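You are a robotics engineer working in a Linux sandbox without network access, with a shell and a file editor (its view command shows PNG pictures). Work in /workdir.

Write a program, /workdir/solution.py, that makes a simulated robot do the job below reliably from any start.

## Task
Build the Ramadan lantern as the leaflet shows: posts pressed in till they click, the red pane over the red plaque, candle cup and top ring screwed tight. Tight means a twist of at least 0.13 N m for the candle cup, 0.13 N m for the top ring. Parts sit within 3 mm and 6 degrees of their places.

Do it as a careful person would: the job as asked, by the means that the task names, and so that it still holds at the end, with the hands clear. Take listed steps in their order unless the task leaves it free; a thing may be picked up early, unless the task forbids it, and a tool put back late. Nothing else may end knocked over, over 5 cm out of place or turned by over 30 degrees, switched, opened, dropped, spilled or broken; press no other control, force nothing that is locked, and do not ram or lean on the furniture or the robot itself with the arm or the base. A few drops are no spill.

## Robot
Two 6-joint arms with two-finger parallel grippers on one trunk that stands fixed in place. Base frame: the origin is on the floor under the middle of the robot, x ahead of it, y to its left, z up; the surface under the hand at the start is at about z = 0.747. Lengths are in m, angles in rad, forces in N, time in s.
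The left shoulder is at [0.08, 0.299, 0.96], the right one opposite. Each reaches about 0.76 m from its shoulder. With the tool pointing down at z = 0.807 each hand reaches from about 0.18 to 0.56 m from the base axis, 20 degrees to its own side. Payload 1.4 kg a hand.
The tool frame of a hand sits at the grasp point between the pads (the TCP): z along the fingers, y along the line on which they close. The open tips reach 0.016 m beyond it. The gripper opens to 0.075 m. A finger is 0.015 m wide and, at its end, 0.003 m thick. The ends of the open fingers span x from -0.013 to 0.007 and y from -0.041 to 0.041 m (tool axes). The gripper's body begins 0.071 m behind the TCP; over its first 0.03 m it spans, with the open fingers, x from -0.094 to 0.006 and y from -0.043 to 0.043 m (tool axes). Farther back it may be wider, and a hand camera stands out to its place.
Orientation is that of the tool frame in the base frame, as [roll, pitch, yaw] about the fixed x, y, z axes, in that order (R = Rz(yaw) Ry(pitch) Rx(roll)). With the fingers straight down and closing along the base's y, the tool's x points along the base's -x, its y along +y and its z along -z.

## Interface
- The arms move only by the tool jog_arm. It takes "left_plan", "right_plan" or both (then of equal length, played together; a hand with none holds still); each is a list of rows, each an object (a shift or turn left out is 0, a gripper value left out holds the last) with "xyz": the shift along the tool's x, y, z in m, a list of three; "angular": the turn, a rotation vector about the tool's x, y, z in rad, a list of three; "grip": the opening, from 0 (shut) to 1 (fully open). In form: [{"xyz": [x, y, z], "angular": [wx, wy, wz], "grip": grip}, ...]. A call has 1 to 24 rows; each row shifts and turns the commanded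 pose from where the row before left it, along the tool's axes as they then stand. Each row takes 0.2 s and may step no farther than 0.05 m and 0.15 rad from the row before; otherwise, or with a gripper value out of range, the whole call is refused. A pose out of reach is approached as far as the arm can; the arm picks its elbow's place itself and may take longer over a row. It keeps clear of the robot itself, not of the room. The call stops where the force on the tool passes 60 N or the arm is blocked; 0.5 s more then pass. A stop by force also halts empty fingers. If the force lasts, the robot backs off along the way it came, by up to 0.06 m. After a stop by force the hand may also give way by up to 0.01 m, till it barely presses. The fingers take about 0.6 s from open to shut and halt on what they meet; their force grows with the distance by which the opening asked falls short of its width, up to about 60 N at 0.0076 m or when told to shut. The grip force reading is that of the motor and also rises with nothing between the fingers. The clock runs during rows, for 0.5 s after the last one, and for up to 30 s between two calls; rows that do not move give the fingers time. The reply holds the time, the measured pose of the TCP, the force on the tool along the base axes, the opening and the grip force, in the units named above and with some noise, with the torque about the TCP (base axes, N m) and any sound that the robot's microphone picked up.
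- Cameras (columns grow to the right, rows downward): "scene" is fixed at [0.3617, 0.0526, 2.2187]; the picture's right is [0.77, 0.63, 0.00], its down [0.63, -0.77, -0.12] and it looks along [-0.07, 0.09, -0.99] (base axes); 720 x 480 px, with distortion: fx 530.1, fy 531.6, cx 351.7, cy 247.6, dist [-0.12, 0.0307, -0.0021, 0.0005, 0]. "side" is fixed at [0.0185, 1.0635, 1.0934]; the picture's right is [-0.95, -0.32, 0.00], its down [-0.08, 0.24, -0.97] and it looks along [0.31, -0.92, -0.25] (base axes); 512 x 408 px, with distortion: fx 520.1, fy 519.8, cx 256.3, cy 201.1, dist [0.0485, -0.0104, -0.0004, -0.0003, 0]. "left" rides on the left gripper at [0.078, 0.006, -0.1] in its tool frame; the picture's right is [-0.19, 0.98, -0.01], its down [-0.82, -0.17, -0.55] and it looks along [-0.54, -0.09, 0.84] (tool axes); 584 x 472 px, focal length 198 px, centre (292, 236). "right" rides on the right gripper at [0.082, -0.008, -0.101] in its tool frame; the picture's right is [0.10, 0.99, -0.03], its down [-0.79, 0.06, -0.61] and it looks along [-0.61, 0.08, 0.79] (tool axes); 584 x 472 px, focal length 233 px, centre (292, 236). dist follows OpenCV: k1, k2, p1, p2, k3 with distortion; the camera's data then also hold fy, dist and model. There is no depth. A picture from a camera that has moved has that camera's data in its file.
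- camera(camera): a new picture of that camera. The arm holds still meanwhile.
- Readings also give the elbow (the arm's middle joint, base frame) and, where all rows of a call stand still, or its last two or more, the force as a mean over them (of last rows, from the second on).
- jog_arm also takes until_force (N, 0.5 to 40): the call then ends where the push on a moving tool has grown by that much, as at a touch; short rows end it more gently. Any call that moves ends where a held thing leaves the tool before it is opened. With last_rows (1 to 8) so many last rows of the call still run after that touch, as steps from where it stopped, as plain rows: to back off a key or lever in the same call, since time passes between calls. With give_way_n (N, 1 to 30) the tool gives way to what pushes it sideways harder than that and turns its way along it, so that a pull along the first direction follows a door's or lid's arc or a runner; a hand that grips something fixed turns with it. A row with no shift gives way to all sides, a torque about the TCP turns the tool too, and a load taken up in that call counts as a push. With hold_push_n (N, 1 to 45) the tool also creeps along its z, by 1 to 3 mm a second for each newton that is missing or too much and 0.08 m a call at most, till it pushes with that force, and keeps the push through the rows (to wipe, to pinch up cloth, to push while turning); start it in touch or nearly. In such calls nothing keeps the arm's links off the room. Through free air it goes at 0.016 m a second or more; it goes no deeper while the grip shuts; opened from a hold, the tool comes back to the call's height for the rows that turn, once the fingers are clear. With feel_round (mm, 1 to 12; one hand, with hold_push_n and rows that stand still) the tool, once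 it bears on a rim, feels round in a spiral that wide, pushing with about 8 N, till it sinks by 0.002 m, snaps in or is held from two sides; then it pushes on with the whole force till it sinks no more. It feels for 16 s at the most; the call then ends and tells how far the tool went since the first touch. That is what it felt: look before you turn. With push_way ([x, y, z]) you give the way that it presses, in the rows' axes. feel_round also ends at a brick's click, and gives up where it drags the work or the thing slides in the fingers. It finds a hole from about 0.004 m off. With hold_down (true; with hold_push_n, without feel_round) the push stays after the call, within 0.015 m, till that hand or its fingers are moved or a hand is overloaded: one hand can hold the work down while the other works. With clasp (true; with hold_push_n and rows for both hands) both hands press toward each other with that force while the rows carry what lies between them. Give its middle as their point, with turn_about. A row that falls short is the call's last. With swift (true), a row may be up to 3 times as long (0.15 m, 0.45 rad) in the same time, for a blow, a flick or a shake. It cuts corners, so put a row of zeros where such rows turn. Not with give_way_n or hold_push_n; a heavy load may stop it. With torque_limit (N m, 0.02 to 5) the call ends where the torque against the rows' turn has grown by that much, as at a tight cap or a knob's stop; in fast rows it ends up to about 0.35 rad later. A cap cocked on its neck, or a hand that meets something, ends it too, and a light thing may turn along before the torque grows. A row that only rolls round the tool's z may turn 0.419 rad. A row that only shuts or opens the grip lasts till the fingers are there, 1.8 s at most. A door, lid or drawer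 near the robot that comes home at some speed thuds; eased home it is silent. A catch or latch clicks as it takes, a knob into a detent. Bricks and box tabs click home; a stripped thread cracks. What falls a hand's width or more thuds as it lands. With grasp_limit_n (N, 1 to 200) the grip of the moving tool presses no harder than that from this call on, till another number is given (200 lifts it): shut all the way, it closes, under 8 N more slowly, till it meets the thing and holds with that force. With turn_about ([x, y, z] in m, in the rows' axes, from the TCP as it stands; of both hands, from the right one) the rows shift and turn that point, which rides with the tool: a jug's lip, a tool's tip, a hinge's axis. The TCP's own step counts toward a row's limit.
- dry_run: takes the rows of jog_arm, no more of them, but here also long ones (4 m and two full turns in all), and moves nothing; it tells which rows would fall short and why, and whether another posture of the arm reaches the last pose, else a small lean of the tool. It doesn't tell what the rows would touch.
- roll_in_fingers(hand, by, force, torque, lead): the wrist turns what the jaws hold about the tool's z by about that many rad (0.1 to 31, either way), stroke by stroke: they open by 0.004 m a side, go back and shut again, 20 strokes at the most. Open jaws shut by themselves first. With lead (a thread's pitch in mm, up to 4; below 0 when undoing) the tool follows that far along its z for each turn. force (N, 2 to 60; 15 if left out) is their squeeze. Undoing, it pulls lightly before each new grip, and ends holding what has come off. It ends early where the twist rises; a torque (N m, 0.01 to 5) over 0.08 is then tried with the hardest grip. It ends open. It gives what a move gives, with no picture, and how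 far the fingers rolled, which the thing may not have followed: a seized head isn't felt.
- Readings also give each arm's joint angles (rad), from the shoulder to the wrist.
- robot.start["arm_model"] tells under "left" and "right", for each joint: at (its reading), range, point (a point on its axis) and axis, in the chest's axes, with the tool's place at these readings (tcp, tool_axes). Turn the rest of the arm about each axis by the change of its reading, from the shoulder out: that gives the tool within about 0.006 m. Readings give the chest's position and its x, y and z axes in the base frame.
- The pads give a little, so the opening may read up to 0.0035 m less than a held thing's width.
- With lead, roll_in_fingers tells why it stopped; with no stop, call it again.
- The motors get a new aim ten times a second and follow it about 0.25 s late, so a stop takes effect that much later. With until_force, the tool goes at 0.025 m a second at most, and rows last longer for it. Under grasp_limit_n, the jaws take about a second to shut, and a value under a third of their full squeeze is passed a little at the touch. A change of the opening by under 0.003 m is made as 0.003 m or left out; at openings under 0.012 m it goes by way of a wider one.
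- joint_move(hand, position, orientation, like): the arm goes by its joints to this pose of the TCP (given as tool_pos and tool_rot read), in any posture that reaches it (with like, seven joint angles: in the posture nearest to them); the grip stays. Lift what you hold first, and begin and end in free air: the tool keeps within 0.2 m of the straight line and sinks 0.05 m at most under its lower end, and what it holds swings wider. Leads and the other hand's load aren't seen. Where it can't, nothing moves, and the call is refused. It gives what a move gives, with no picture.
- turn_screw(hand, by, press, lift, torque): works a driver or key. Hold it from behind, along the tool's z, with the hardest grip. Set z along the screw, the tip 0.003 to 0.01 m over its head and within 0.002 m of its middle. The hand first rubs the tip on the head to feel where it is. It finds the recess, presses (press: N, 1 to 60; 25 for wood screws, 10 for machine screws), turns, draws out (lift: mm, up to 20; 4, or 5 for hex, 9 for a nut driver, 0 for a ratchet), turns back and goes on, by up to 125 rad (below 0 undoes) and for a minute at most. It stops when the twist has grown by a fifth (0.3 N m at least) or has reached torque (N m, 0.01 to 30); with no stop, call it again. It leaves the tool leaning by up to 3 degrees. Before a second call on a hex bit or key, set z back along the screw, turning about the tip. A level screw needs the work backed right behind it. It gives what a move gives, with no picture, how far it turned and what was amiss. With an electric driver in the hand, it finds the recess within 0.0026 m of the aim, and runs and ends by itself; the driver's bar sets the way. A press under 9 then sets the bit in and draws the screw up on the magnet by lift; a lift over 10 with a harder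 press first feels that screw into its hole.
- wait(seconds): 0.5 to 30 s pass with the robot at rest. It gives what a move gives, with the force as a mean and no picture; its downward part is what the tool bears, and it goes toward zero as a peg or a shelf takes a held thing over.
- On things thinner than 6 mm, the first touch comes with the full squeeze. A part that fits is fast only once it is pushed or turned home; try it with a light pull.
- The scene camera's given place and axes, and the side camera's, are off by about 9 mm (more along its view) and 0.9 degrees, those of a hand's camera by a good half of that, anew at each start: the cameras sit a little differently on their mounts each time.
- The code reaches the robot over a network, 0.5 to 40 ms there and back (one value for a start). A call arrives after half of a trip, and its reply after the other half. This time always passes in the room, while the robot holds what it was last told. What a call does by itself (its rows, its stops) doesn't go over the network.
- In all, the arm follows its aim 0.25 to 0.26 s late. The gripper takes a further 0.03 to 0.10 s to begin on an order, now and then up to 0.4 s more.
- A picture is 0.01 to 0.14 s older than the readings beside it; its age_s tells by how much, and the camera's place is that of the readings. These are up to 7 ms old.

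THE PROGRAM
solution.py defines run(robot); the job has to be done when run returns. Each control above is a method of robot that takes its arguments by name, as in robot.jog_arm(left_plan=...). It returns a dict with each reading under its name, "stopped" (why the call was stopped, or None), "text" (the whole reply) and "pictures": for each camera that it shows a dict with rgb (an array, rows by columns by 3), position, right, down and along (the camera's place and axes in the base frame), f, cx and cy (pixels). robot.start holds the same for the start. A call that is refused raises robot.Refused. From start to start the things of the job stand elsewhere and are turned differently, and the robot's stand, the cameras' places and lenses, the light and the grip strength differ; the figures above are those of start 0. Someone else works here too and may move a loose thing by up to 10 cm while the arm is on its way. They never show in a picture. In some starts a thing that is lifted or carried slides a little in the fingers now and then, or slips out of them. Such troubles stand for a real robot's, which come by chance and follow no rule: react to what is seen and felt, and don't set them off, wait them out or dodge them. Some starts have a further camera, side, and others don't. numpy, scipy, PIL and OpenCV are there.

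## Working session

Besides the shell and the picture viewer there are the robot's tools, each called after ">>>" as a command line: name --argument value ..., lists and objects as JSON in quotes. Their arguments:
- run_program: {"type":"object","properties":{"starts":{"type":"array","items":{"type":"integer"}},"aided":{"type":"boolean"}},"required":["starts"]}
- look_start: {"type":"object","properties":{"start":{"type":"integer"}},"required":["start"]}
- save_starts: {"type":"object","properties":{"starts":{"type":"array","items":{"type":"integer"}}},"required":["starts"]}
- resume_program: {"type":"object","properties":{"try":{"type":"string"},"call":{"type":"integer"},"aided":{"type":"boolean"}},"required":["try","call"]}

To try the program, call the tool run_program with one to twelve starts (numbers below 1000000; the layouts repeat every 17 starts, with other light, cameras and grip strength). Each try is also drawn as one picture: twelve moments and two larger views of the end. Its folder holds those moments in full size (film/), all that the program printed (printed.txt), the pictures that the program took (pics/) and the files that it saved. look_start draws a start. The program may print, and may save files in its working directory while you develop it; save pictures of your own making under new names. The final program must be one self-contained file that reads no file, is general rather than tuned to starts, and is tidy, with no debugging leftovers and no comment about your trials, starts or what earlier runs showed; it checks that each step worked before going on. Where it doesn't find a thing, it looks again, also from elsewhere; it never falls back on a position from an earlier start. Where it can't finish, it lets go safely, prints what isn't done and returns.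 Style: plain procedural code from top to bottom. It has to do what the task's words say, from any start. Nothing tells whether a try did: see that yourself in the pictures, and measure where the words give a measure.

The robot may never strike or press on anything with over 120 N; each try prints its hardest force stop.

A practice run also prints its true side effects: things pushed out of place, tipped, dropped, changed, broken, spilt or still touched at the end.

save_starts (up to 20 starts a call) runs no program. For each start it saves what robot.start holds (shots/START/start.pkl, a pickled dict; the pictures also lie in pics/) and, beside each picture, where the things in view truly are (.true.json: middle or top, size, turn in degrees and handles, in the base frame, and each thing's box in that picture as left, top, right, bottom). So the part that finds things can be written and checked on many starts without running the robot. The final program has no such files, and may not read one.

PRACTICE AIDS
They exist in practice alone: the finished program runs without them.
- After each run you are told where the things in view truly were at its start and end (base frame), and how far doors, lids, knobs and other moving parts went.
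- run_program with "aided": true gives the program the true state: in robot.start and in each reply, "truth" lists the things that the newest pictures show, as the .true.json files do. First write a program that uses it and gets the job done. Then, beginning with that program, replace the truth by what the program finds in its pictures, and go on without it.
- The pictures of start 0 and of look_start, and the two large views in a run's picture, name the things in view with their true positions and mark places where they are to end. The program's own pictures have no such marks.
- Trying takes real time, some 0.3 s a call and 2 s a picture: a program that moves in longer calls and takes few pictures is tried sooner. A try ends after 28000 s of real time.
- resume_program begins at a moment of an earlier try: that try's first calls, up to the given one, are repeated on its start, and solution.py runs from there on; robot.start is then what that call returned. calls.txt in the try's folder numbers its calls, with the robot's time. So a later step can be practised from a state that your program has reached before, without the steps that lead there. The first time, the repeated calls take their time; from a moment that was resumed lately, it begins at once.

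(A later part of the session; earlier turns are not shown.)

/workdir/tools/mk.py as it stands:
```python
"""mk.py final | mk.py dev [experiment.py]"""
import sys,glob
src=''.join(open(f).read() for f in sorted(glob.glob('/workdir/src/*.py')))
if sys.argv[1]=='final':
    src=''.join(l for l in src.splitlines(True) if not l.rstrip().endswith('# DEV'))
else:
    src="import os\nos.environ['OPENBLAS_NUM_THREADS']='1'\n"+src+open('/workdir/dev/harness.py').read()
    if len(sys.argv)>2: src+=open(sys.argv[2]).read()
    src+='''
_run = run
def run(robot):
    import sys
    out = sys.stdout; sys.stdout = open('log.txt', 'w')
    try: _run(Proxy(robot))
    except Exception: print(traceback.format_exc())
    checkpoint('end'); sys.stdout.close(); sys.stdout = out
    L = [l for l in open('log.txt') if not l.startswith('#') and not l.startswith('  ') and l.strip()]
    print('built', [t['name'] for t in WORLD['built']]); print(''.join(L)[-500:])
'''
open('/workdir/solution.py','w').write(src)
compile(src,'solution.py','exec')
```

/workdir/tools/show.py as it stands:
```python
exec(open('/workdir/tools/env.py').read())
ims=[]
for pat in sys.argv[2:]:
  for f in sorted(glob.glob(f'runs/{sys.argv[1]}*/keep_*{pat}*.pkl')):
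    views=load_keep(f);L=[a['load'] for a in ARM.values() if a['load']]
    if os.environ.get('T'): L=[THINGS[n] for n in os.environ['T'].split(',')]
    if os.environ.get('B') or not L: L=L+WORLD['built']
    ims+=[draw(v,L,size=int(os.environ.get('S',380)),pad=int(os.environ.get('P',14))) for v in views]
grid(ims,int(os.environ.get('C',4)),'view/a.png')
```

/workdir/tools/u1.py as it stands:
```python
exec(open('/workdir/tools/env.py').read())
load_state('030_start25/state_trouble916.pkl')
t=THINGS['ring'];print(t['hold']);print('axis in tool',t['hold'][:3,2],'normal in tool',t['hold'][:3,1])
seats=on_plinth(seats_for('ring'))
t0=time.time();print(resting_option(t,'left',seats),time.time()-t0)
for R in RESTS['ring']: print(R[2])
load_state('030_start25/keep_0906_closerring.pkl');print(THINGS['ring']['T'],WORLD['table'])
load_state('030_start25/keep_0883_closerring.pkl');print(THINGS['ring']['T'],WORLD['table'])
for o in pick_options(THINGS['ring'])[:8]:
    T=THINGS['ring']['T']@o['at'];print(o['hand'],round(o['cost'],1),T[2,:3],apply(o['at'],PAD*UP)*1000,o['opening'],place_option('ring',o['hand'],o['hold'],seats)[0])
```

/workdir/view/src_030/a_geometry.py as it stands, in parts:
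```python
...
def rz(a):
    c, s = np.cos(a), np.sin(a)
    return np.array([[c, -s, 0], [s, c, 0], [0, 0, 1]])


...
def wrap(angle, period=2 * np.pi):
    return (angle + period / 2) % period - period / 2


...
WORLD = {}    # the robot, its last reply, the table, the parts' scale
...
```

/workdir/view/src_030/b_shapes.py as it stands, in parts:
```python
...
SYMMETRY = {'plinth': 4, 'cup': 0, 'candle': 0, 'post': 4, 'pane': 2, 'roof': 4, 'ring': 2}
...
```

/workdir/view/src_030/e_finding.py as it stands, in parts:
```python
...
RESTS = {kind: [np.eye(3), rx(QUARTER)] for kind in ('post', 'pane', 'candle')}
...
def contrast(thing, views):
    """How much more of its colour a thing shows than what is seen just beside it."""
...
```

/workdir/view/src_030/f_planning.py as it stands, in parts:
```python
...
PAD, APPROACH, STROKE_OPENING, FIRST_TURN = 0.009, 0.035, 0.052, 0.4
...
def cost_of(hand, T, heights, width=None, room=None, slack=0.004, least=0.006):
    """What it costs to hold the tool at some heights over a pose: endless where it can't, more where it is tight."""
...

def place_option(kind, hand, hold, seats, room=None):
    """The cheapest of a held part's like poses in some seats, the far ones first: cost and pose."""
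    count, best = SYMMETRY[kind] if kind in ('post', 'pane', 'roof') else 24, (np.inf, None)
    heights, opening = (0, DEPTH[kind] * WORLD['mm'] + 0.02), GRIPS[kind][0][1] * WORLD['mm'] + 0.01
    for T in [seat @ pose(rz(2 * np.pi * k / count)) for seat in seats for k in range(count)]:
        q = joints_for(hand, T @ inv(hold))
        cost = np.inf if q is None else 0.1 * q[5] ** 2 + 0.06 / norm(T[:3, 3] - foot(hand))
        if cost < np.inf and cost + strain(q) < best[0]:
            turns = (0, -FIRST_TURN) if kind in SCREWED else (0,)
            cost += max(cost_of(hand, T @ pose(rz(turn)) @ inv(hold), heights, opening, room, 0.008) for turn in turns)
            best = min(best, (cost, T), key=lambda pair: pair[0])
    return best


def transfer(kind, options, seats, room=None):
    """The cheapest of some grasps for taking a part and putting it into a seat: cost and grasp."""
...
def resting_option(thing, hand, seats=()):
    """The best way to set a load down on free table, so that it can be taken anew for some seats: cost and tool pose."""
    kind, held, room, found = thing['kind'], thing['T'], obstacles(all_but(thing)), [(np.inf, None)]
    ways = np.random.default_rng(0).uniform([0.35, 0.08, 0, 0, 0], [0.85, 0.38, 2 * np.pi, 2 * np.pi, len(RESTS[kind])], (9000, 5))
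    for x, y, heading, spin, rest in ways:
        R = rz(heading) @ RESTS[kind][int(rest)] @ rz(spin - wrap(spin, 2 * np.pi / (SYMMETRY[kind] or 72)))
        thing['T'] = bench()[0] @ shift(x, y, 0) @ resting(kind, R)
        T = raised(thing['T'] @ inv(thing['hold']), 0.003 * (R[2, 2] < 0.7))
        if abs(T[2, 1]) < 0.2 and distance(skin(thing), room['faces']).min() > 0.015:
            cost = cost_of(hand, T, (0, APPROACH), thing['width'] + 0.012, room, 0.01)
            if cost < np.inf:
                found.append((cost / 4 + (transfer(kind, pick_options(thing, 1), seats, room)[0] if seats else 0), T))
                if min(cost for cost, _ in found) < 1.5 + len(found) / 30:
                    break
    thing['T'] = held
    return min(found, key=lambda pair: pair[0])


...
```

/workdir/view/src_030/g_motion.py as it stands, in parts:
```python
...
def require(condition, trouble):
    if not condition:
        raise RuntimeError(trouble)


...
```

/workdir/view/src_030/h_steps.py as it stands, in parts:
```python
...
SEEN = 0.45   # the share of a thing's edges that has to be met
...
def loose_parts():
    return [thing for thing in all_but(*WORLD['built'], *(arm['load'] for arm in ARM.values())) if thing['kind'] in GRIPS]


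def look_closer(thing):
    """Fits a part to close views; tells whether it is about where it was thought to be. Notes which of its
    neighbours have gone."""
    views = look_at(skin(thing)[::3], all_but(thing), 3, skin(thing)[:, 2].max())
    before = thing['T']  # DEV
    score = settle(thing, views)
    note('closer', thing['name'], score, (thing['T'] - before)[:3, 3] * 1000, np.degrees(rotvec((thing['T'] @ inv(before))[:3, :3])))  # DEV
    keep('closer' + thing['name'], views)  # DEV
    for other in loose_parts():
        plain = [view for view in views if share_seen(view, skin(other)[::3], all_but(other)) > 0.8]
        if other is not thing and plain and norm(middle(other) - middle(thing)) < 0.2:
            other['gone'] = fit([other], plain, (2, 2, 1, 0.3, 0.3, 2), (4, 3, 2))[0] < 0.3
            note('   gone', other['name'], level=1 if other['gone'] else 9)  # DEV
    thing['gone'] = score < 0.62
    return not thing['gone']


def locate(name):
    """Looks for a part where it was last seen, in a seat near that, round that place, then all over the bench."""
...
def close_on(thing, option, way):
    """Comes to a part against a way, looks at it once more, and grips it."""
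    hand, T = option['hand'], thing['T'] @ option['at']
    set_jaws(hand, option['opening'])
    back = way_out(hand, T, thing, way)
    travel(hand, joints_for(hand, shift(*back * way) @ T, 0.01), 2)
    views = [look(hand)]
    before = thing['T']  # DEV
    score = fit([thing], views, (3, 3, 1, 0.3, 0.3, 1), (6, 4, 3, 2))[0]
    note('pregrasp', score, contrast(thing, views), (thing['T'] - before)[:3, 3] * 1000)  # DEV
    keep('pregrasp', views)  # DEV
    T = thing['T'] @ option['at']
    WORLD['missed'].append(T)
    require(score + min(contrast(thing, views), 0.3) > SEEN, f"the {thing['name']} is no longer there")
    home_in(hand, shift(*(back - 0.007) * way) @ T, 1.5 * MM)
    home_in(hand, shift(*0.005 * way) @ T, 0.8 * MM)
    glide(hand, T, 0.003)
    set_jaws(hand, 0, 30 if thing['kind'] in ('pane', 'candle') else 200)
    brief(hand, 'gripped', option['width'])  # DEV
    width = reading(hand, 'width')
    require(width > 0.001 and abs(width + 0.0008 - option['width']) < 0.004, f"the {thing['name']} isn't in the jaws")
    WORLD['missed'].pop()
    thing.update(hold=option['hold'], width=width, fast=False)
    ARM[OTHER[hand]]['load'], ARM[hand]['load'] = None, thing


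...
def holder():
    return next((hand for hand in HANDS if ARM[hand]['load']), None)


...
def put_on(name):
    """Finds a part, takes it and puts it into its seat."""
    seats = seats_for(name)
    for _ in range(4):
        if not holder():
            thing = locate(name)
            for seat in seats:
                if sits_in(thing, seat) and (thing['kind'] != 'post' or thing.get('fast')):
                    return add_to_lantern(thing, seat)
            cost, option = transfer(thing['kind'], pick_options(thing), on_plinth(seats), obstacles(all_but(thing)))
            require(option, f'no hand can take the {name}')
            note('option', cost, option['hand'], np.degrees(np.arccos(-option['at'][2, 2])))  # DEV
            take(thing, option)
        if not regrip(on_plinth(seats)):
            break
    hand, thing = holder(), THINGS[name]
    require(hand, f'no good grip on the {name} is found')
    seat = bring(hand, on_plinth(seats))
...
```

View /workdir/view/a.png

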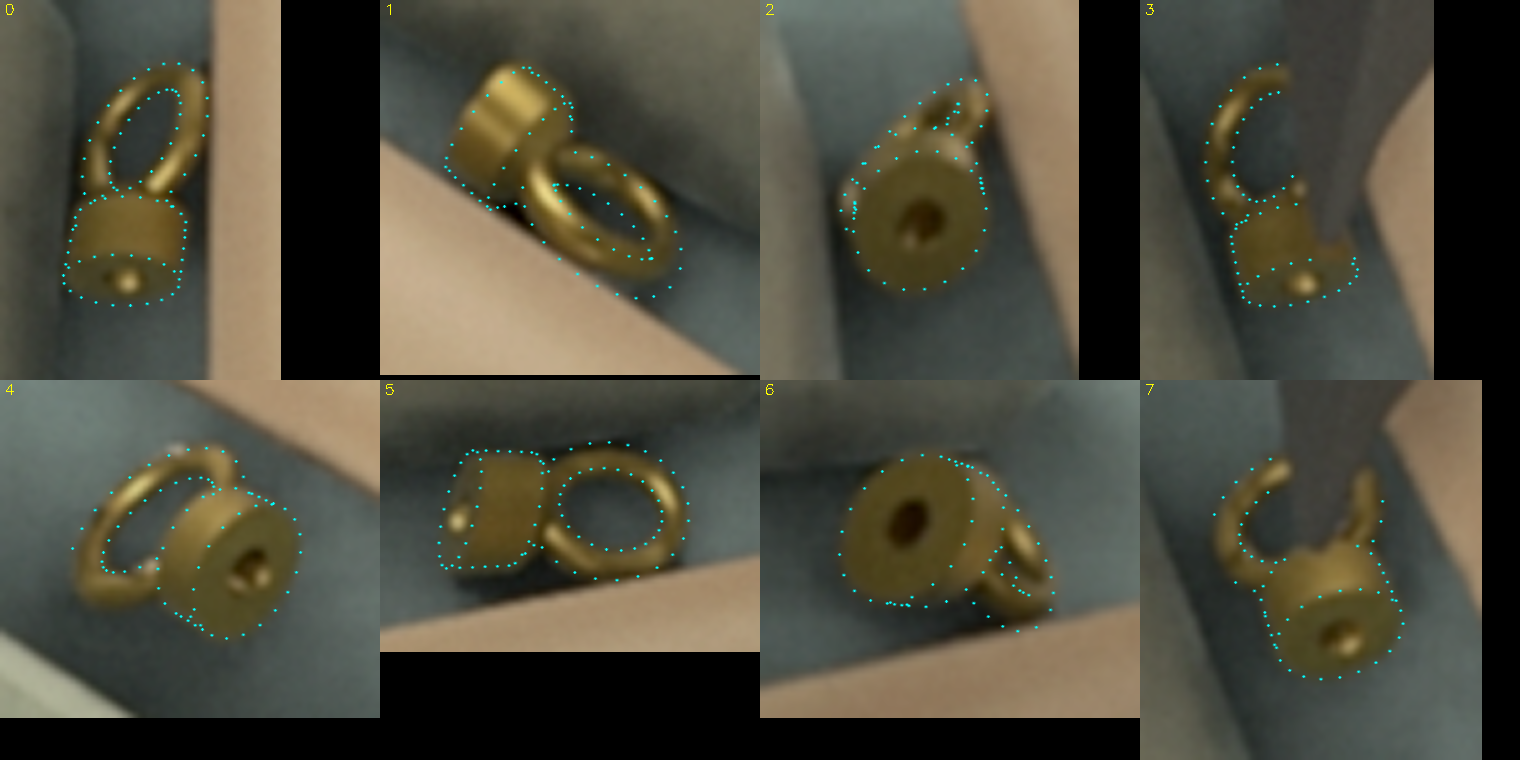

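```bash
cd /workdir; grep -h "gone" runs/030*/log.txt | head; cat > /tmp/e1.py <<'E'
import sys;sys.path.insert(0,'/workdir/tools');from sub import *
sub('f_',"R = rz(heading) @ RESTS[kind][int(rest)] @ rz(spin - wrap(spin, 2 * np.pi / (SYMMETRY[kind] or 72)))",
 "R = rz(heading) @ RESTS[kind][int(rest)] @ rz(spin - wrap(spin, 2 * np.pi / like_turns(kind)))",
 "cost = cost_of(hand, T, (0, APPROACH), thing['width'] + 0.012, room, 0.01)\n",
 "cost = cost_of(hand, T, (0, APPROACH), thing['width'] + 0.012, room, 0.01) + 2 * abs(R[2, 0]) * (kind == 'ring')\n",
 "count, best = SYMMETRY[kind] if kind in ('post', 'pane', 'roof') else 24, (np.inf, None)","count, best = like_turns(kind), (np.inf, None)",
 "def place_option(","def like_turns(kind):\n    \"\"\"In how many ways, turned about its axis, a part is tried in its seat.\"\"\"\n    return SYMMETRY[kind] if kind in ('post', 'pane', 'roof') else 24\n\n\ndef place_option(")
sub('h_',"""    WORLD['missed'].append(T)
    require(score + min(contrast(thing, views), 0.3) > SEEN, f"the {thing['name']} is no longer there")
""","""    WORLD['missed'].append(T)
    require(holder() or score + np.clip(contrast(thing, views), 0, 0.3) > 0.35, f"the {thing['name']} is no longer there")
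""","""            cost, option = transfer(thing['kind'], pick_options""","""            for other in loose_parts():
                if other.get('gone'):
                    locate(other['name'])
            cost, option = transfer(thing['kind'], pick_options""")
E
python3 /tmp/e1.py; python3 tools/u1.py 2>&1 | sed -n 6,10p; grep -n -B3 -A3 "has slid" runs/030_start21/log.txt | cut -c1-170
```

```text
#360    gone post 3
#615    gone roof
(np.float64(2.8258413781181684), array([[ 0.02,  1.  ,  0.07,  0.36],
       [ 1.  , -0.02,  0.03,  0.22],
       [ 0.03,  0.07, -1.  ,  0.78],
       [ 0.  ,  0.  ,  0.  ,  1.  ]])) 5.4822516441345215
[ 0.    0.97 -0.24]
225-#592    lantern right 5 0.885 [-3.89  1.89  1.78] [ 0.07 -0.16  0.32]
226-#592    lantern left 2 0.767 [ 4.12 -1.91 -1.91] [-0.14 -0.06 -0.26]
227-#592    held 4 0.63 [ 9.51 -0.07  8.72] [-0.62 -7.85  0.01]
228:Trouble: the yellow has slid in the jaws.
229-#592 == trouble592: sim 820s real 1145s cpu 129s pics 140
230-#599 == overyellow: sim 836s real 1170s cpu 130s pics 141
231-#601    lantern right 0 0.858 [-1.14  0.68  1.51] [ 0.02 -0.08 -0.03]
--
274-#700 gripped 0.003 F [-0.36 -0.24  0.31] M [-0.02, 0.0, -0.05] w 0.002
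275-#703 handover right [-7.59  0.   96.77] [ 0.74 -0.   -0.67]
276-#712    held 18 0.672 [ 13.29  -1.92 -12.63] [ -0.77 -12.49  -0.14]
277:Trouble: the green has slid in the jaws.
278-#712 == trouble712: sim 1038s real 1477s cpu 151s pics 168
279-#713 handover right [ 0.    0.   95.63] [ 0.57  0.   -0.82]
280-#722    held 0 0.731 [ 3.03 -0.93 -1.07] [-0.29 -0.74 -0.57]
--
346-#913    lantern right 0 0.795 [-0.83  3.94  0.9 ] [-0.07 -0.22  0.34]
347-#913    lantern left 3 0.726 [ 0.9  -1.77 -1.66] [-0.19 -0.11 -0.06]
348-#913    held 1 0.665 [10.42 -0.6   9.17] [-0.48 -5.81  0.04]
349:Trouble: the red has slid in the jaws.
350-#913 == trouble913: sim 1342s real 1903s cpu 174s pics 209
351-#920 == overred: sim 1359s real 1924s cpu 174s pics 210
352-#922    lantern right 0 0.834 [-0.73  1.06  1.03] [-0.01  0.15 -0.24]
```

```bash
cd /workdir; python3 tools/mk.py dev
```

```text
(no output)
```

>>> run_program --starts '[35,37,40,41]'

```text
start 35: the program ran to its end; ended at 1269 s after 888 calls; force stops 0; side effects: none; picture: runs/031_start35/film.png
truly, at the start (base frame, m): lantern plinth middle [0.449, 0.159, 0.767], turned 58.0 degrees; lantern candle middle [0.562, -0.276, 0.796], turned -27.0 degrees; red glass pane middle [0.439, -0.235, 0.82], turned -90.0 degrees; blue glass pane middle [0.475, -0.229, 0.82], turned 101.0 degrees; green glass pane middle [0.379, -0.235, 0.82], turned 90.0 degrees; yellow glass pane middle [0.319, -0.234, 0.82], turned -90.0 degrees; lantern roof middle [0.405, -0.094, 0.81], turned 7.0 degrees; candle cup middle [0.543, 0.33, 0.781], turned -4.0 degrees; corner post middle [0.321, 0.537, 0.827], turned 175.0 degrees; corner post middle [0.322, 0.486, 0.828], turned -92.0 degrees; corner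 post middle [0.394, 0.529, 0.827], turned 99.0 degrees; corner post middle [0.372, 0.476, 0.827], turned 76.0 degrees; top ring middle [0.467, 0.442, 0.772], turned 129.0 degrees; post board middle [0.435, 0.451, 0.764], turned -92.0 degrees; pane board middle [0.437, -0.173, 0.769], turned -90.0 degrees; lantern leaflet middle [0.694, 0.135, 0.885], turned -90.0 degrees
truly, at the end (base frame, m): lantern plinth middle [0.311, 0.079, 0.767], turned 15.0 degrees; lantern candle middle [0.311, 0.08, 0.821], turned -21.0 degrees; red glass pane middle [0.323, 0.039, 0.829], turned -165.0 degrees; blue glass pane middle [0.353, 0.091, 0.829], turned -75.0 degrees; green glass pane middle [0.3, 0.122, 0.829], turned 15.0 degrees; yellow glass pane middle [0.269, 0.068, 0.829], turned -75.0 degrees; lantern roof middle [0.312, 0.079, 0.933], turned 7.0 degrees; corner post middle [0.364, 0.05, 0.825], turned 106.0 degrees; corner post middle [0.281, 0.027, 0.825], turned -164.0 degrees; corner post middle [0.342, 0.133, 0.825], turned 15.0 degrees; corner post middle [0.258, 0.11, 0.825], turned 15.0 degrees; top ring middle [0.312, 0.079, 0.997], turned 13.0 degrees
built ['plinth', 'cup', 'candle', 'post 3', 'post 4', 'post 2', 'post 1', 'green', 'yellow', 'blue', 'red', 'roof']
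Trouble: the lantern is not where it was.
Trouble: the lantern or its plaque is not to be seen.
Trouble: the left hand finds no place to look from.
Trouble: the lantern or its plaque is not to be seen.
Traceback (most recent call last):
RuntimeError: the lantern or its plaque is not to be seen
During handling of the above exception, another exception occurred:
Traceback (most recent call last):
KeyError: 'too many troubles'

start 37: the program ran to its end; ended at 1444 s after 1027 calls; force stops 0; side effects: fn ring is still touched; picture: runs/031_start37/film.png
truly, at the start (base frame, m): lantern plinth middle [0.423, 0.258, 0.756], turned -133.0 degrees; lantern candle middle [0.595, 0.085, 0.784], turned 58.0 degrees; red glass pane middle [0.656, 0.048, 0.807], turned -63.0 degrees; yellow glass pane middle [0.528, -0.069, 0.807], turned -50.0 degrees; green glass pane middle [0.626, -0.007, 0.807], turned -41.0 degrees; blue glass pane middle [0.592, -0.032, 0.807], turned -49.0 degrees; lantern roof middle [0.421, 0.075, 0.793], turned -45.0 degrees; candle cup middle [0.288, 0.479, 0.769], turned 174.0 degrees; corner post middle [0.058, 0.547, 0.814], turned 36.0 degrees; corner post middle [0.098, 0.49, 0.814], turned 125.0 degrees; corner post middle [0.115, 0.587, 0.814], turned -55.0 degrees; corner post middle [0.155, 0.53, 0.814], turned 125.0 degrees; top ring middle [0.214, 0.575, 0.76], turned 82.0 degrees; post board middle [0.205, 0.528, 0.753], turned -55.0 degrees; small yellow t-shirt middle [0.021, 0.746, 0.777], its own corners (two of the hem, then the upper outer ends) [[0.115, 0.756, 0.746], [-0.007, 0.628, 0.75], [-0.028, 0.699, 0.746], [0.035, 0.762, 0.746]], the middle of its top edge [-0.04, 0.717, 0.746], 18%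 lying open; washing tub middle [0.033, 0.743, 0.783], turned 40.0 degrees
truly, at the end (base frame, m): lantern plinth middle [0.408, 0.357, 0.756], turned 150.0 degrees; lantern candle middle [0.408, 0.356, 0.808], turned 92.0 degrees; red glass pane middle [0.429, 0.392, 0.816], turned -31.0 degrees; yellow glass pane middle [0.372, 0.377, 0.816], turned 60.0 degrees; green glass pane middle [0.387, 0.32, 0.816], turned -30.0 degrees; blue glass pane middle [0.443, 0.334, 0.816], turned 60.0 degrees; lantern roof middle [0.251, 0.522, 1.041], turned 25.0 degrees; candle cup middle [0.407, 0.356, 0.778], turned 60.0 degrees; corner post middle [0.392, 0.414, 0.811], turned -30.0 degrees; corner post middle [0.422, 0.299, 0.811], turned -30.0 degrees; corner post middle [0.35, 0.341, 0.811], turned 150.0 degrees; corner post middle [0.465, 0.371, 0.811], turned -30.0 degrees; top ring middle [0.241, 0.517, 1.102], turned 89.0 degrees; post board middle [0.205, 0.528, 0.753], turned -55.0 degrees; pane board middle [0.595, 0.05, 0.757], turned -49.0 degrees; lantern leaflet middle [0.589, 0.456, 0.873], turned -50.0 degrees
built ['plinth', 'cup', 'candle', 'post 2', 'post 1', 'post 4', 'post 3', 'green', 'blue', 'yellow', 'red', 'roof']
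the jaws.
Trouble: the post 4 doesn't click.
Trouble: the post 4 has slid in the jaws.
Trouble: the ring doesn't sit right.
Trouble: the lantern is not where it was.
Trouble: the lantern or its plaque is not to be seen.
Trouble: the lantern or its plaque is not to be seen.
Traceback (most recent call last):
RuntimeError: the lantern or its plaque is not to be seen
During handling of the above exception, another exception occurred:
Traceback (most recent call last):
KeyError: 'too many troubles'

start 40: the program ran to its end; ended at 605 s after 398 calls; force stops 0; side effects: none; picture: runs/031_start40/film.png
truly, at the start (base frame, m): lantern plinth middle [0.337, 0.392, 0.767], turned -168.0 degrees; lantern candle middle [0.546, 0.251, 0.796], turned -120.0 degrees; red glass pane middle [0.601, 0.07, 0.82], turned -61.0 degrees; green glass pane middle [0.546, 0.057, 0.82], turned 130.0 degrees; blue glass pane middle [0.521, 0.013, 0.82], turned 130.0 degrees; yellow glass pane middle [0.653, 0.11, 0.82], turned -50.0 degrees; lantern roof middle [0.468, 0.19, 0.809], turned -65.0 degrees; candle cup middle [0.23, 0.606, 0.78], turned -101.0 degrees; corner post middle [0.02, 0.623, 0.826], turned 127.0 degrees; corner post middle [0.048, 0.582, 0.827], turned 131.0 degrees; corner post middle [0.036, 0.671, 0.826], turned 140.0 degrees; corner post middle [0.103, 0.629, 0.827], turned 131.0 degrees; top ring middle [0.15, 0.641, 0.772], turned -90.0 degrees; post board middle [0.154, 0.633, 0.764], turned -49.0 degrees; small yellow t-shirt middle [-0.029, 0.838, 0.788], its own corners (two of the hem, then the upper outer ends) [[0.064, 0.853, 0.757], [-0.051, 0.719, 0.76], [-0.076, 0.789, 0.756], [-0.016, 0.855, 0.756]], the middle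 of its top edge [-0.089, 0.807, 0.757], 18% lying open; washing tub middle [-0.017, 0.836, 0.792], turned 43.0 degrees
truly, at the end (base frame, m): lantern plinth middle [0.339, 0.459, 0.767], turned -166.0 degrees; lantern candle middle [0.546, 0.251, 0.796], turned -120.0 degrees; red glass pane middle [0.601, 0.07, 0.82], turned -61.0 degrees; green glass pane middle [0.546, 0.057, 0.82], turned 130.0 degrees; blue glass pane middle [0.521, 0.013, 0.82], turned 130.0 degrees; yellow glass pane middle [0.653, 0.11, 0.82], turned -50.0 degrees; lantern roof middle [0.468, 0.19, 0.809], turned -65.0 degrees; candle cup middle [0.339, 0.458, 0.79], turned -135.0 degrees; corner post middle [0.02, 0.623, 0.826], turned 127.0 degrees; corner post middle [0.048, 0.582, 0.827], turned 131.0 degrees; corner post middle [0.036, 0.671, 0.826], turned 140.0 degrees; corner post middle [0.103, 0.629, 0.827], turned 131.0 degrees; top ring middle [0.15, 0.641, 0.772], turned -90.0 degrees; lantern leaflet middle [0.58, 0.557, 0.884], turned -47.0 degrees; post board middle [0.154, 0.633, 0.764], turned -49.0 degrees; pane board middle [0.572, 0.135, 0.768], turned -50.0 degrees
built ['plinth', 'cup']
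Trouble: the lantern is not where it was.
Trouble: the lantern is not where it was.
Trouble: the lantern is not where it was.
Trouble: the lantern is not where it was.
Traceback (most recent call last):
RuntimeError: the lantern is not where it was
During handling of the above exception, another exception occurred:
Traceback (most recent call last):
KeyError: 'too many troubles'

start 41: the program ran to its end; ended at 1533 s after 1063 calls; force stops 0; side effects: none; picture: runs/031_start41/film.png
truly, at the start (base frame, m): lantern plinth middle [0.505, 0.128, 0.762], turned 114.0 degrees; lantern candle middle [0.56, -0.177, 0.791], turned 135.0 degrees; red glass pane middle [0.392, -0.316, 0.815], turned 91.0 degrees; green glass pane middle [0.452, -0.315, 0.815], turned -89.0 degrees; blue glass pane middle [0.492, -0.328, 0.815], turned -80.0 degrees; yellow glass pane middle [0.332, -0.317, 0.815], turned 91.0 degrees; lantern roof middle [0.317, -0.149, 0.801], turned 3.0 degrees; candle cup middle [0.596, 0.354, 0.775], turned -152.0 degrees; corner post middle [0.356, 0.452, 0.821], turned 102.0 degrees; corner post middle [0.364, 0.403, 0.822], turned 2.0 degrees; corner post middle [0.439, 0.472, 0.822], turned 3.0 degrees; corner post middle [0.432, 0.374, 0.821], turned 84.0 degrees; top ring middle [0.53, 0.46, 0.767], turned -114.0 degrees; pane board middle [0.448, -0.253, 0.763], turned -89.0 degrees; post board middle [0.476, 0.367, 0.759], turned -93.0 degrees; lantern leaflet middle [0.719, 0.031, 0.879], turned -92.0 degrees
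truly, at the end (base frame, m): lantern plinth middle [0.337, 0.063, 0.762], turned 107.0 degrees; lantern candle middle [0.336, 0.064, 0.816], turned 175.0 degrees; red glass pane middle [0.377, 0.076, 0.824], turned -73.0 degrees; green glass pane middle [0.323, 0.105, 0.824], turned 17.0 degrees; yellow glass pane middle [0.348, 0.022, 0.824], turned -163.0 degrees; lantern roof middle [0.336, 0.063, 0.918], turned 106.0 degrees; candle cup middle [0.336, 0.063, 0.785], turned -11.0 degrees; corner post middle [0.39, 0.034, 0.819], turned 16.0 degrees; corner post middle [0.307, 0.009, 0.819], turned -73.0 degrees; corner post middle [0.365, 0.117, 0.819], turned 17.0 degrees; corner post middle [0.282, 0.092, 0.819], turned 16.0 degrees; top ring middle [0.336, 0.063, 0.977], turned -48.0 degrees; small yellow t-shirt middle [0.495, 0.652, 0.783], its own corners (two of the hem, then the upper outer ends) [[0.572, 0.596, 0.752], [0.395, 0.584, 0.755], [0.428, 0.651, 0.751], [0.517, 0.654, 0.751]], the middle of its top edge [0.431, 0.672, 0.752], 18% lying open; washing tub middle [0.502, 0.642, 0.786], turned -2.0 degrees; pane board middle [0.448, -0.253, 0.763], turned -89.0 degrees
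built ['plinth', 'cup', 'candle', 'post 3', 'post 4', 'post 1', 'post 2', 'blue', 'yellow', 'green', 'red', 'roof', 'ring']
Trouble: the roof doesn't sit right.
The lantern is built.
```

```bash
cd /workdir; python3 tools/lg.py 031
```

```text
===== 031_start35
#88 survey: 134s  
#316 cup: 452s  cl1.04 l0/0.22 pg0.73+0.81 w032 seat0.72 z5.36 strokes left 3.6 0.25 10 strokes 0.48 0.75 lan 0.61/44 held 0.72/0 taps 1 F5
#359 candle: 505s  cl1.03 r25/0.14 pg0.73+0.05 w021 seat0.81 z1.26 lan 0.78/0 held 0.74/0 taps 1 F4
#406 post 3: 570s  cl1.08 l15/0.27 pg0.78+0.29 w016 seat0.79 z0.82 lan 0.78/0 held 0.81/0 taps 1 F4
#470 post 4: 652s  cl1.09 l15/0.17 pg0.76+0.25 w016 seat0.90 z0.46 lan 0.74/2 held 0.84/0 taps 2 F2
#518 post 2: 718s  cl1.09 l15/0.20 pg0.79+0.38 w016 seat0.77 z0.42 lan 0.75/2 held 0.69/0 taps 1 F5
#565 post 1: 777s  cl1.12 l15/0.21 pg0.87+0.43 w016 seat0.77 z0.17 lan 0.78/0 held 0.74/0 taps 1 F5
#612 green: 842s  cl1.12 r35/0.66 pg0.84+0.29 w003 seat0.79 z-0.96 lan 0.78/0 held 0.78/0 taps 1 F6
#653 yellow: 901s  cl1.11 r25/0.54 pg0.79+0.56 w003 seat0.81 z-0.35 lan 0.74/2 held 0.80/0 taps 1 F4
#707 blue: 986s  cl1.17 r35/2.12 pg0.82+0.40 w003 seat0.77 z-0.38 lan 0.75/1 held 0.82/0 taps 1 F5
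#759 red: 1060s  cl1.07 r25/0.42 pg0.81+0.27 w003 seat0.82 z-0.76 lan 0.67/8 held 0.80/0 taps 1 F5
#798 roof: 1112s  cl1.01 r25/0.14 pg0.79+0.45 w042 seat0.68 z0.79 lan 0.66/9 held 0.66/0 taps 1 F2
#888 end: 1269s 1888s 202s cl1.04 l104/4.63 pg0.75+0.62 w022 cl1.09 l75/1.93 pg0.76+0.34 w022 !!Trouble: the lantern is not where it was. !!Trouble: the lantern or its plaque is not to be seen. !!Trouble: the left hand finds no place to look from. !!Trouble: the lantern or its plaque is not to be seen. !!RuntimeError: the lantern or its plaque is not to be seen !!During handling of the above exception, another exception occurred: !!KeyError: 'too many troubles' lan 0.41/44 held 0.75/1 taps 1 F1
===== 031_start37
#88 survey: 135s  
#305 cup: 438s  cl1.06 l15/0.14 pg0.80+0.84 w031 seat0.75 z4.78 strokes left 3.6 0.25 10 strokes 0.31 0.49 lan 0.72/9 held 0.74/0 taps 1 F4
#349 candle: 493s  cl0.98 l45/0.31 pg0.77+0.20 w021 seat0.82 z0.99 lan 0.71/5 held 0.65/0 taps 1 F8
#396 post 2: 564s  cl1.16 l15/0.17 pg0.76+0.51 w015 seat0.79 z1.65 lan 0.75/1 held 0.78/0 taps 1 F6
#447 post 1: 631s  cl1.15 l15/0.18 pg0.75+0.50 w015 seat0.87 z0.26 lan 0.78/5 held 0.84/0 taps 1 F3
#595 post 4: 820s  cl0.99 l15/0.19 pg0.80+0.49 w015 !!Trouble: the post 4 has slid in the jaws. !!Trouble: the post 4 doesn't click. !!Trouble: the post 4 has slid in the jaws. seat0.87 z0.31 lan 0.47/44 held 0.55/9 taps 5 F3
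#642 post 3: 882s  cl1.13 l15/0.21 pg0.82+0.47 w015 seat0.82 z0.14 lan 0.80/0 held 0.81/0 taps 1 F5
#692 green: 949s  cl1.14 l45/1.32 pg0.74+0.75 w003 seat0.80 z-0.74 lan 0.75/1 held 0.83/0 taps 1 F5
#758 blue: 1036s  cl1.17 l45/1.24 pg0.72+0.45 w003 seat0.72 z-0.17 lan 0.70/5 held 0.66/0 taps 2 F2
#813 yellow: 1111s  cl1.13 l35/0.72 pg0.79+0.42 w003 seat0.77 z-0.1 lan 0.77/0 held 0.75/0 taps 1 F2
#866 red: 1188s  cl1.13 l52/2.48 pg0.5+0.51 w002 seat0.72 z-1. lan 0.63/44 held 0.77/3 taps 1 F7
#916 roof: 1251s  cl0.97 l15/0.17 pg0.85+0.53 w041 seat0.75 z-0.6 lan 0.81/0 held 0.79/0 taps 1 F1
#1027 end: 1444s 2209s 199s cl1.11 l82/1.84 pg0.76+0.74 w021 seat0.45 z4.99 !!Trouble: the ring doesn't sit right. cl1.09 l15/1.52 pg0.79+0.28 w021 !!Trouble: the lantern is not where it was. !!Trouble: the lantern or its plaque is not to be seen. !!Trouble: the lantern or its plaque is not to be seen. !!RuntimeError: the lantern or its plaque is not to be seen !!During handling of the above exception, another exception occurred: !!KeyError: 'too many troubles' lan 0.41/44 held 0.69/0 taps 1 F2
===== 031_start40
#88 survey: 134s  
#398 end: 605s 982s 149s cl1.04 l0/0.21 pg0.8+0.75 w032 seat0.65 z4.82 strokes left 3.6 0.25 !!Trouble: the lantern is not where it was. !!Trouble: the lantern is not where it was. !!Trouble: the lantern is not where it was. !!Trouble: the lantern is not where it was. !!RuntimeError: the lantern is not where it was !!During handling of the above exception, another exception occurred: !!KeyError: 'too many troubles' 11 strokes 0.69 lan 0.13/44 held 0.63/1 taps 1 F1
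===== 031_start41
#88 survey: 133s  
#278 cup: 411s  cl1.02 cl1.09 l25/0.13 pg0.72+0.85 w032 seat0.58 z4.08 strokes left 3.6 0.25 7 strokes 0.16 0.62 lan 0.64/44 held 0.57/7 taps 1 F1
#321 candle: 469s  cl0.90 r25/0.14 pg0.70+0.07 w022 seat0.72 z1.77 lan 0.74/2 held 0.68/0 taps 1 F6
#364 post 3: 541s  cl1.11 l15/0.15 pg0.82+0.16 w016 seat0.79 z0.41 lan 0.70/5 held 0.72/0 taps 1 F2
#413 post 4: 607s  cl0.83 l15/0.16 pg0.72+0.19 w016 seat0.85 z1.04 lan 0.71/4 held 0.84/0 taps 1 F3
#462 post 1: 666s  cl1.12 l15/0.19 pg0.85+0.45 w016 seat0.80 z0.26 lan 0.69/6 held 0.77/0 taps 1 F2
#509 post 2: 727s  cl1.09 l15/0.20 pg0.84+0.47 w016 seat0.83 z1.06 lan 0.70/6 held 0.78/0 taps 1 F2
#556 blue: 798s  cl1.05 r25/0.46 pg0.78+0.25 w003 seat0.69 z-0.25 lan 0.79/0 held 0.75/0 taps 1 F4
#604 yellow: 865s  cl0.93 r25/0.41 pg0.77+0.39 w002 seat0.61 z-0.57 lan 0.73/3 held 0.72/0 taps 1 F4
#655 green: 940s  cl1.13 r35/0.65 pg0.76+0.36 w003 seat0.72 z-0.94 lan 0.69/7 held 0.72/0 taps 1 F6
#709 red: 1027s  cl1.14 r45/1.38 pg0.83+0.33 w003 seat0.72 z-1.08 lan 0.66/9 held 0.82/0 taps 1 F5
#801 roof: 1152s  cl0.98 r15/0.13 pg0.73+0.69 w042 seat0.47 z2.71 !!Trouble: the roof doesn't sit right. cl0.59 cl0.98 r25/0.14 pg0.68+0.44 w042 seat0.66 z0.52 lan 0.67/8 held 0.62/2 taps 2 F5
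#1060 ring: 1526s  cl1.0 l90/4.79 pg0.80+0.48 w022 cl1.05 l82/2.01 pg0.73+0.34 w022 seat0.49 z4.28 strokes left 2.6 0.45 14 strokes 0.33 0.63 lan 0.56/44 held 0.56/7 taps 1 F1
#1063 end: 1533s 2316s 264s !!The lantern is built.
```

```bash
cd /workdir; grep -n "" runs/031_start35/log.txt | sed -n '/== roof/,$p' | cut -c1-200 | head -60; ls runs/031_start35 | grep keep_08; B=1 python3 tools/show.py 031_start35 0798 08[3-6]*meas 08*nolan 2>&1 | tail -3
```

```text
364:#798 == roof: sim 1112s real 1672s cpu 161s pics 203
365:#805 closer ring 1.043 [0.74 1.18 0.28] [0.58 0.45 1.02]
366:#805 option 4.631 left 104.0
367:#808 pregrasp 0.753 0.621 [-0.52 -1.53 -0.05]
368:#815 gripped 0.023 F [0.11 0.27 0.98] M [-0.01, 0.06, 0.04] w 0.022
369:#817 putdown [0.51 0.15 0.77] [ 0.  0. -1.]
370:#832 closer ring 1.095 [-0.78  4.38 -8.43] [-1.62 -3.95 -1.63]
371:#832 option 1.938 left 75.0
372:#835 pregrasp 0.764 0.342 [-1.97 -1.24 -0.13]
373:#840 gripped 0.023 F [2.14 0.38 2.06] M [0.12, -0.03, -0.04] w 0.022
374:#847 == overring: sim 1203s real 1781s cpu 173s pics 212
375:#849    lantern right 0 0.762 [ 1.97 -0.07 -0.29] [-0.59 -0.07 -0.77]
376:#849    lantern left 44 0.636 [-3.12  1.79 -0.06] [0.96 0.68 0.18]
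377:#849    held 1 0.761 [ 0.62 -3.69  3.2 ] [ 0.22  2.94 -2.77]
378:#853    lantern right 1 0.763 [ 0.56  0.32 -0.09] [-0.01 -0.13 -0.03]
379:#853    lantern left 10 0.646 [ 0.91 -2.1   0.28] [-0.25 -0.5  -0.08]
380:#853    held 0 0.804 [-0.86  0.09 -0.47] [-0.08  0.91  0.5 ]
381:#853    at [0.46 0.51 4.23]
382:#860    tap [-0.44  0.53 -4.78] F [0.9 0.9 1.3] M [-0.01, 0.03, -0.05] w 0.022
383:#862    lantern right 0 0.763 [0.55 0.12 0.43] [ 0.03 -0.25  0.28]
384:#862    lantern left 7 0.682 [0.87 0.04 0.4 ] [-0.12 -0.3   0.03]
385:#862    held 0 0.747 [0.23 0.52 0.49] [ 0.76  0.01 -0.08]
386:#862    seen [-0.11  0.27 -5.12]
387:#868    lantern right 44 0.407 [-2.54 -1.87  1.28] [0.23 0.41 1.51]
388:Trouble: the lantern is not where it was.
389:#868 == trouble868: sim 1223s real 1830s cpu 184s pics 220
390:#882 found lantern 0.377 [-3.59  1.32  8.  ]
391:Trouble: the lantern or its plaque is not to be seen.
392:#882 == trouble882: sim 1250s real 1864s cpu 193s pics 225
393:Trouble: the left hand finds no place to look from.
394:#882 == trouble882: sim 1250s real 1865s cpu 193s pics 225
395:#888 found lantern 0.355 [-2.03  2.92  6.7 ]
396:Trouble: the lantern or its plaque is not to be seen.
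397:Traceback (most recent call last):
398:  File "solution.py", line 2047, in persist
399:    find_lantern()
400:    ~~~~~~~~~~~~^^
401:  File "solution.py", line 1655, in find_lantern
402:    require(not built[0]['gone'], 'the lantern or its plaque is not to be seen')
403:    ~~~~~~~^^^^^^^^^^^^^^^^^^^^^^^^^^^^^^^^^^^^^^^^^^^^^^^^^^^^^^^^^^^^^^^^^^^^^
404:  File "solution.py", line 1378, in require
405:    raise RuntimeError(trouble)
406:RuntimeError: the lantern or its plaque is not to be seen
407:
408:During handling of the above exception, another exception occurred:
409:
410:Traceback (most recent call last):
411:  File "solution.py", line 2135, in run
412:    try: _run(Proxy(robot))
413:         ~~~~^^^^^^^^^^^^^^
414:  File "solution.py", line 2085, in run
415:    undone = build() if persist(survey, []) else ['whole lantern']
416:             ~~~~~^^
417:  File "solution.py", line 2074, in build
418:    if not persist(put_on, name) or name in SCREWED and not persist(screw_tight, name):
419:           ~~~~~~~^^^^^^^^^^^^^^
420:  File "solution.py", line 2053, in persist
421:    checkpoint(f"trouble{DEV['calls']}")  # DEV
422:    ~~~~~~~~~~^^^^^^^^^^^^^^^^^^^^^^^^^^
423:  File "solution.py", line 2113, in checkpoint
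keep_0805_closerring.pkl
keep_0808_pregrasp.pkl
keep_0832_closerring.pkl
keep_0835_pregrasp.pkl
keep_0849_measure.pkl
keep_0853_measure.pkl
keep_0862_measure.pkl
keep_0868_nolantern.pkl
keep_0882_lantern.pkl
keep_0888_lantern.pkl
```

View /workdir/view/a.png

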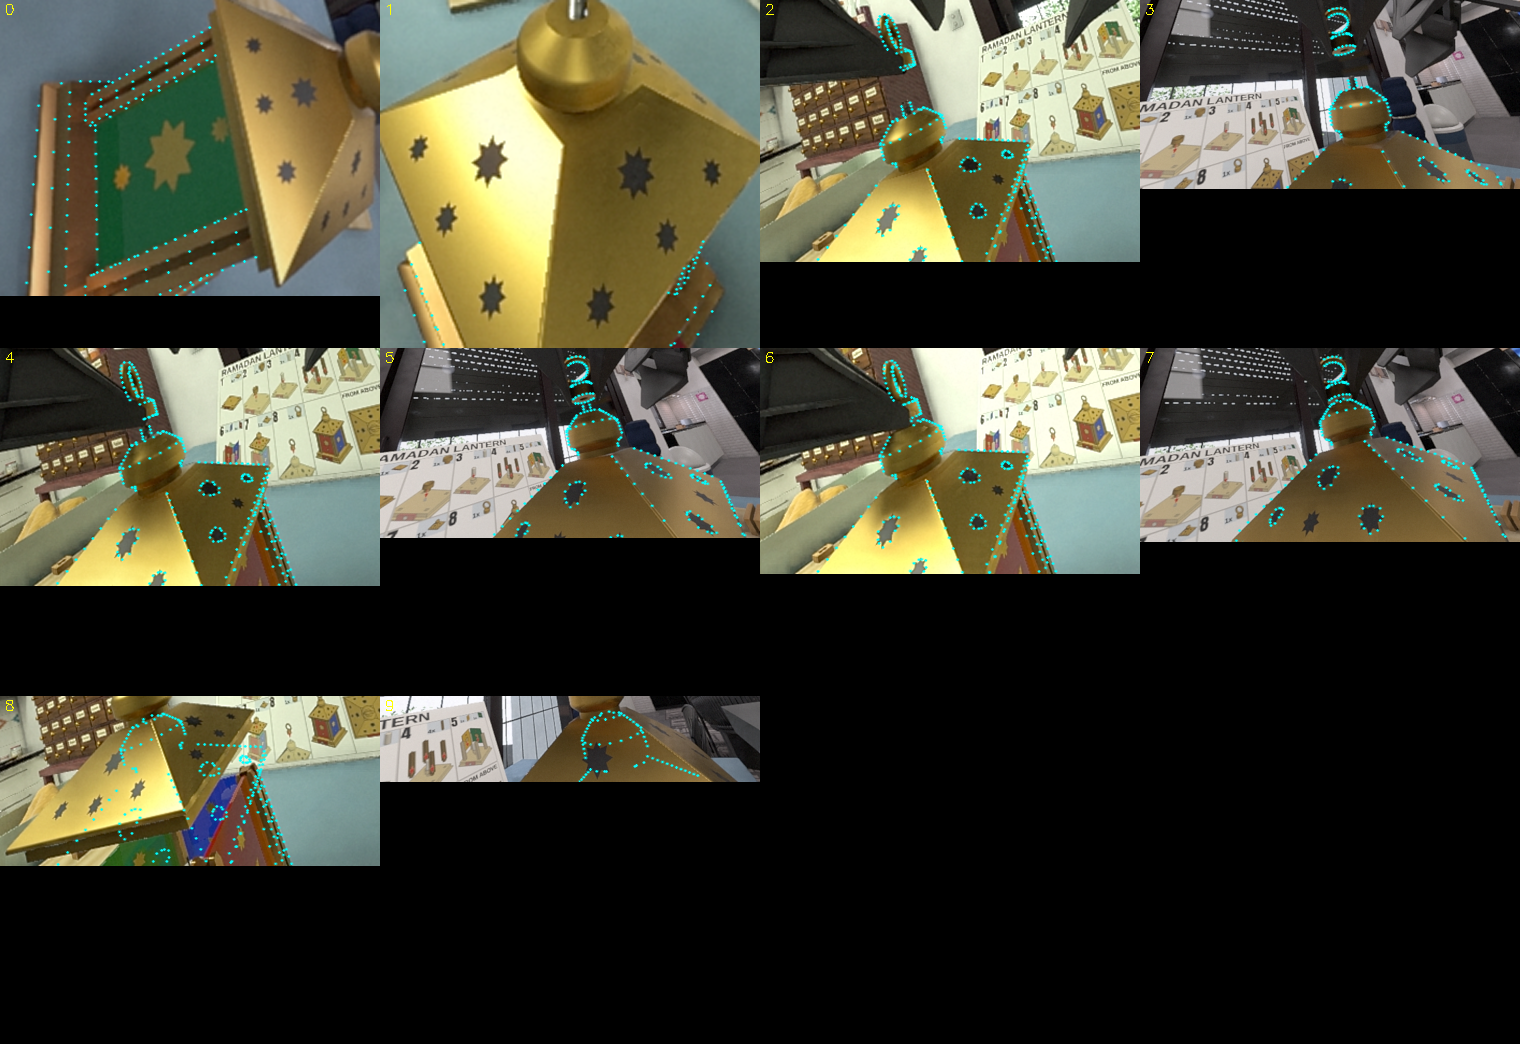

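```bash
cd /workdir; grep -v -e TRUE -e "on stud" runs/031_start40/log.txt | sed -n '/== survey/,/Traceback/p' | cut -c1-230 | tail -52;  ls runs/031_start40 | grep -e keep_03 | tr '\n' ' '; B=1 S=300 C=5 P=40 python3 tools/show.py 031_start40 nolan 2>&1 | tail -3
```

```text
#152    lantern left 1 0.752 [ 0.16 -0.18 -0.43] [ 0.    0.02 -0.06]
#165 stroke left 3.6 [0.05, 0.05, 0.02, 0.09, 0.04, 0.04, 0.1, 0.06, 0.04, 0.06] 0.032 [-1.2, -0.2, 9.0]
#170    lantern left 2 0.738 [-0.17  0.34 -0.07] [0.09 0.09 0.12]
#184 stroke left 3.6 [0.05, 0.05, 0.04, 0.01, 0.05, 0.05, 0.03, 0.1, 0.03, 0.07] 0.032 [2.0, -0.5, 8.5]
#189    lantern left 9 0.655 [0.27 0.4  0.33] [-0.05 -0.22 -0.06]
#201 stroke left 3.6 [0.06, 0.04, 0.03, 0.04, 0.07, 0.03, 0.04, 0.06, 0.06, 0.04] 0.032 [0.0, 0.8, 8.7]
#206    lantern left 8 0.676 [-0.04 -0.19 -0.68] [ 0.04  0.17 -0.01]
#218 stroke left 3.6 [0.03, 0.0, 0.04, 0.06, 0.07, 0.09, 0.04, 0.01, 0.07, 0.12] 0.032 [0.4, -0.9, 14.5]
#223    lantern left 9 0.656 [0.87 0.11 0.13] [ 0.35 -0.24  0.02]
#236 stroke left 3.6 [0.04, 0.06, 0.04, 0.01, 0.03, 0.07, 0.08, 0.13, 0.05, 0.08, 0.04] 0.032 [0.7, 0.0, 13.3]
#241    lantern left 5 0.715 [-0.99  0.18  0.68] [-0.64  0.14  0.1 ]
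#259 stroke left 3.6 [0.02, 0.04, 0.03, 0.05, 0.07, 0.07, 0.21, 0.17, 0.16, 0.18, 0.4, 0.76] 0.032 [1.7, -1.4, 24.0]
#264    lantern left 0 0.82 [0.75 0.03 0.37] [ 0.02 -0.04  0.05]
#264 down by [0.   0.   0.25]
#264 spot 2.583 [0.21 0.25 0.2  0.27 0.18 0.18 0.16]
#264 slide 0.0 left [15.59 87.69  0.  ] [-0.   -0.   -0.26]
#266    lantern left 0 0.829 [-0.03  0.02  0.03] [0.01 0.03 0.01]
#269    lantern left 0 0.761 [ 0.4  -0.24 -0.25] [ 0.04 -0.13 -0.14]
#282 stroke left 0.4 [0.33, 0.45] 0.035 [6.1, -28.1, 23.5]
#286    lantern left 44 0.179 [-16.04   1.03  -1.77] [-0.16 -0.58 13.48]
Trouble: the lantern is not where it was.
#286 == trouble286: sim 424s real 751s cpu 100s pics 67
#303 found lantern 0.823 [-13.01 -26.26  -0.17]
#303 plaque [0.   0.   0.   0.26]
#303 spot 2.402 [0.21 0.25 0.2  0.27 0.18 0.18 0.16]
#303 slide 0.0 left [13.01 26.26  0.  ] [-0.   -0.   -0.26]
#306    lantern left 0 0.829 [-0.22 -0.29 -0.19] [ 0.04  0.01 -0.03]
#309    lantern left 0 0.772 [ 0.1  -0.25  0.25] [-0.08  0.01 -0.05]
#322 stroke left 0.4 [0.62] 0.033 [3.1, -13.7, 31.0]
#326    lantern left 44 0.126 [ -0.23 -13.57   3.76] [-0.22  0.15  6.64]
Trouble: the lantern is not where it was.
#326 == trouble326: sim 490s real 829s cpu 116s pics 76
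#340 found lantern 0.845 [-12.5  -24.24  -0.16]
#340 plaque [0.   0.   0.26 0.  ]
#340 spot 2.396 [0.21 0.26 0.19 0.28 0.18 0.18 0.16]
#340 slide 0.0 left [12.5  24.24  0.  ] [ 0.   -0.   -0.26]
#343    lantern left 0 0.815 [ 0.05  0.43 -0.16] [-0.21 -0.05  0.02]
#346    lantern left 0 0.796 [ 0.37 -0.81  0.7 ] [-0.03 -0.03 -0.09]
#358 stroke left 0.4 [0.63] 0.033 [2.8, -11.7, 28.1]
#362    lantern left 44 0.19 [ -9.56 -12.93   1.98] [-0.66 -0.43  8.12]
Trouble: the lantern is not where it was.
#362 == trouble362: sim 548s real 908s cpu 133s pics 85
#375 found lantern 0.861 [-12.84 -21.51   0.72]
#375 plaque [0.   0.   0.   0.63]
#375 spot 2.404 [0.2  0.26 0.19 0.29 0.17 0.18 0.16]
#375 slide 0.0 left [12.84 21.51  0.  ] [ 0.    0.   -0.26]
#378    lantern left 0 0.794 [ 1.69 -0.94 -0.48] [-0.14 -0.24 -0.21]
#381    lantern left 0 0.8 [ 0.09 -0.41  0.05] [-0.1   0.07 -0.05]
#394 stroke left 0.4 [0.69] 0.033 [3.2, -12.0, 30.1]
#398    lantern left 44 0.147 [ -9.4  -11.73  -1.06] [-0.56 -0.36  9.27]
Trouble: the lantern is not where it was.
Traceback (most recent call last):
keep_0303_lantern.pkl keep_0309_stud.pkl keep_0326_nolantern.pkl keep_0340_lantern.pkl keep_0346_stud.pkl keep_0362_nolantern.pkl keep_0375_lantern.pkl keep_0381_stud.pkl keep_0398_nolantern.pkl 
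```

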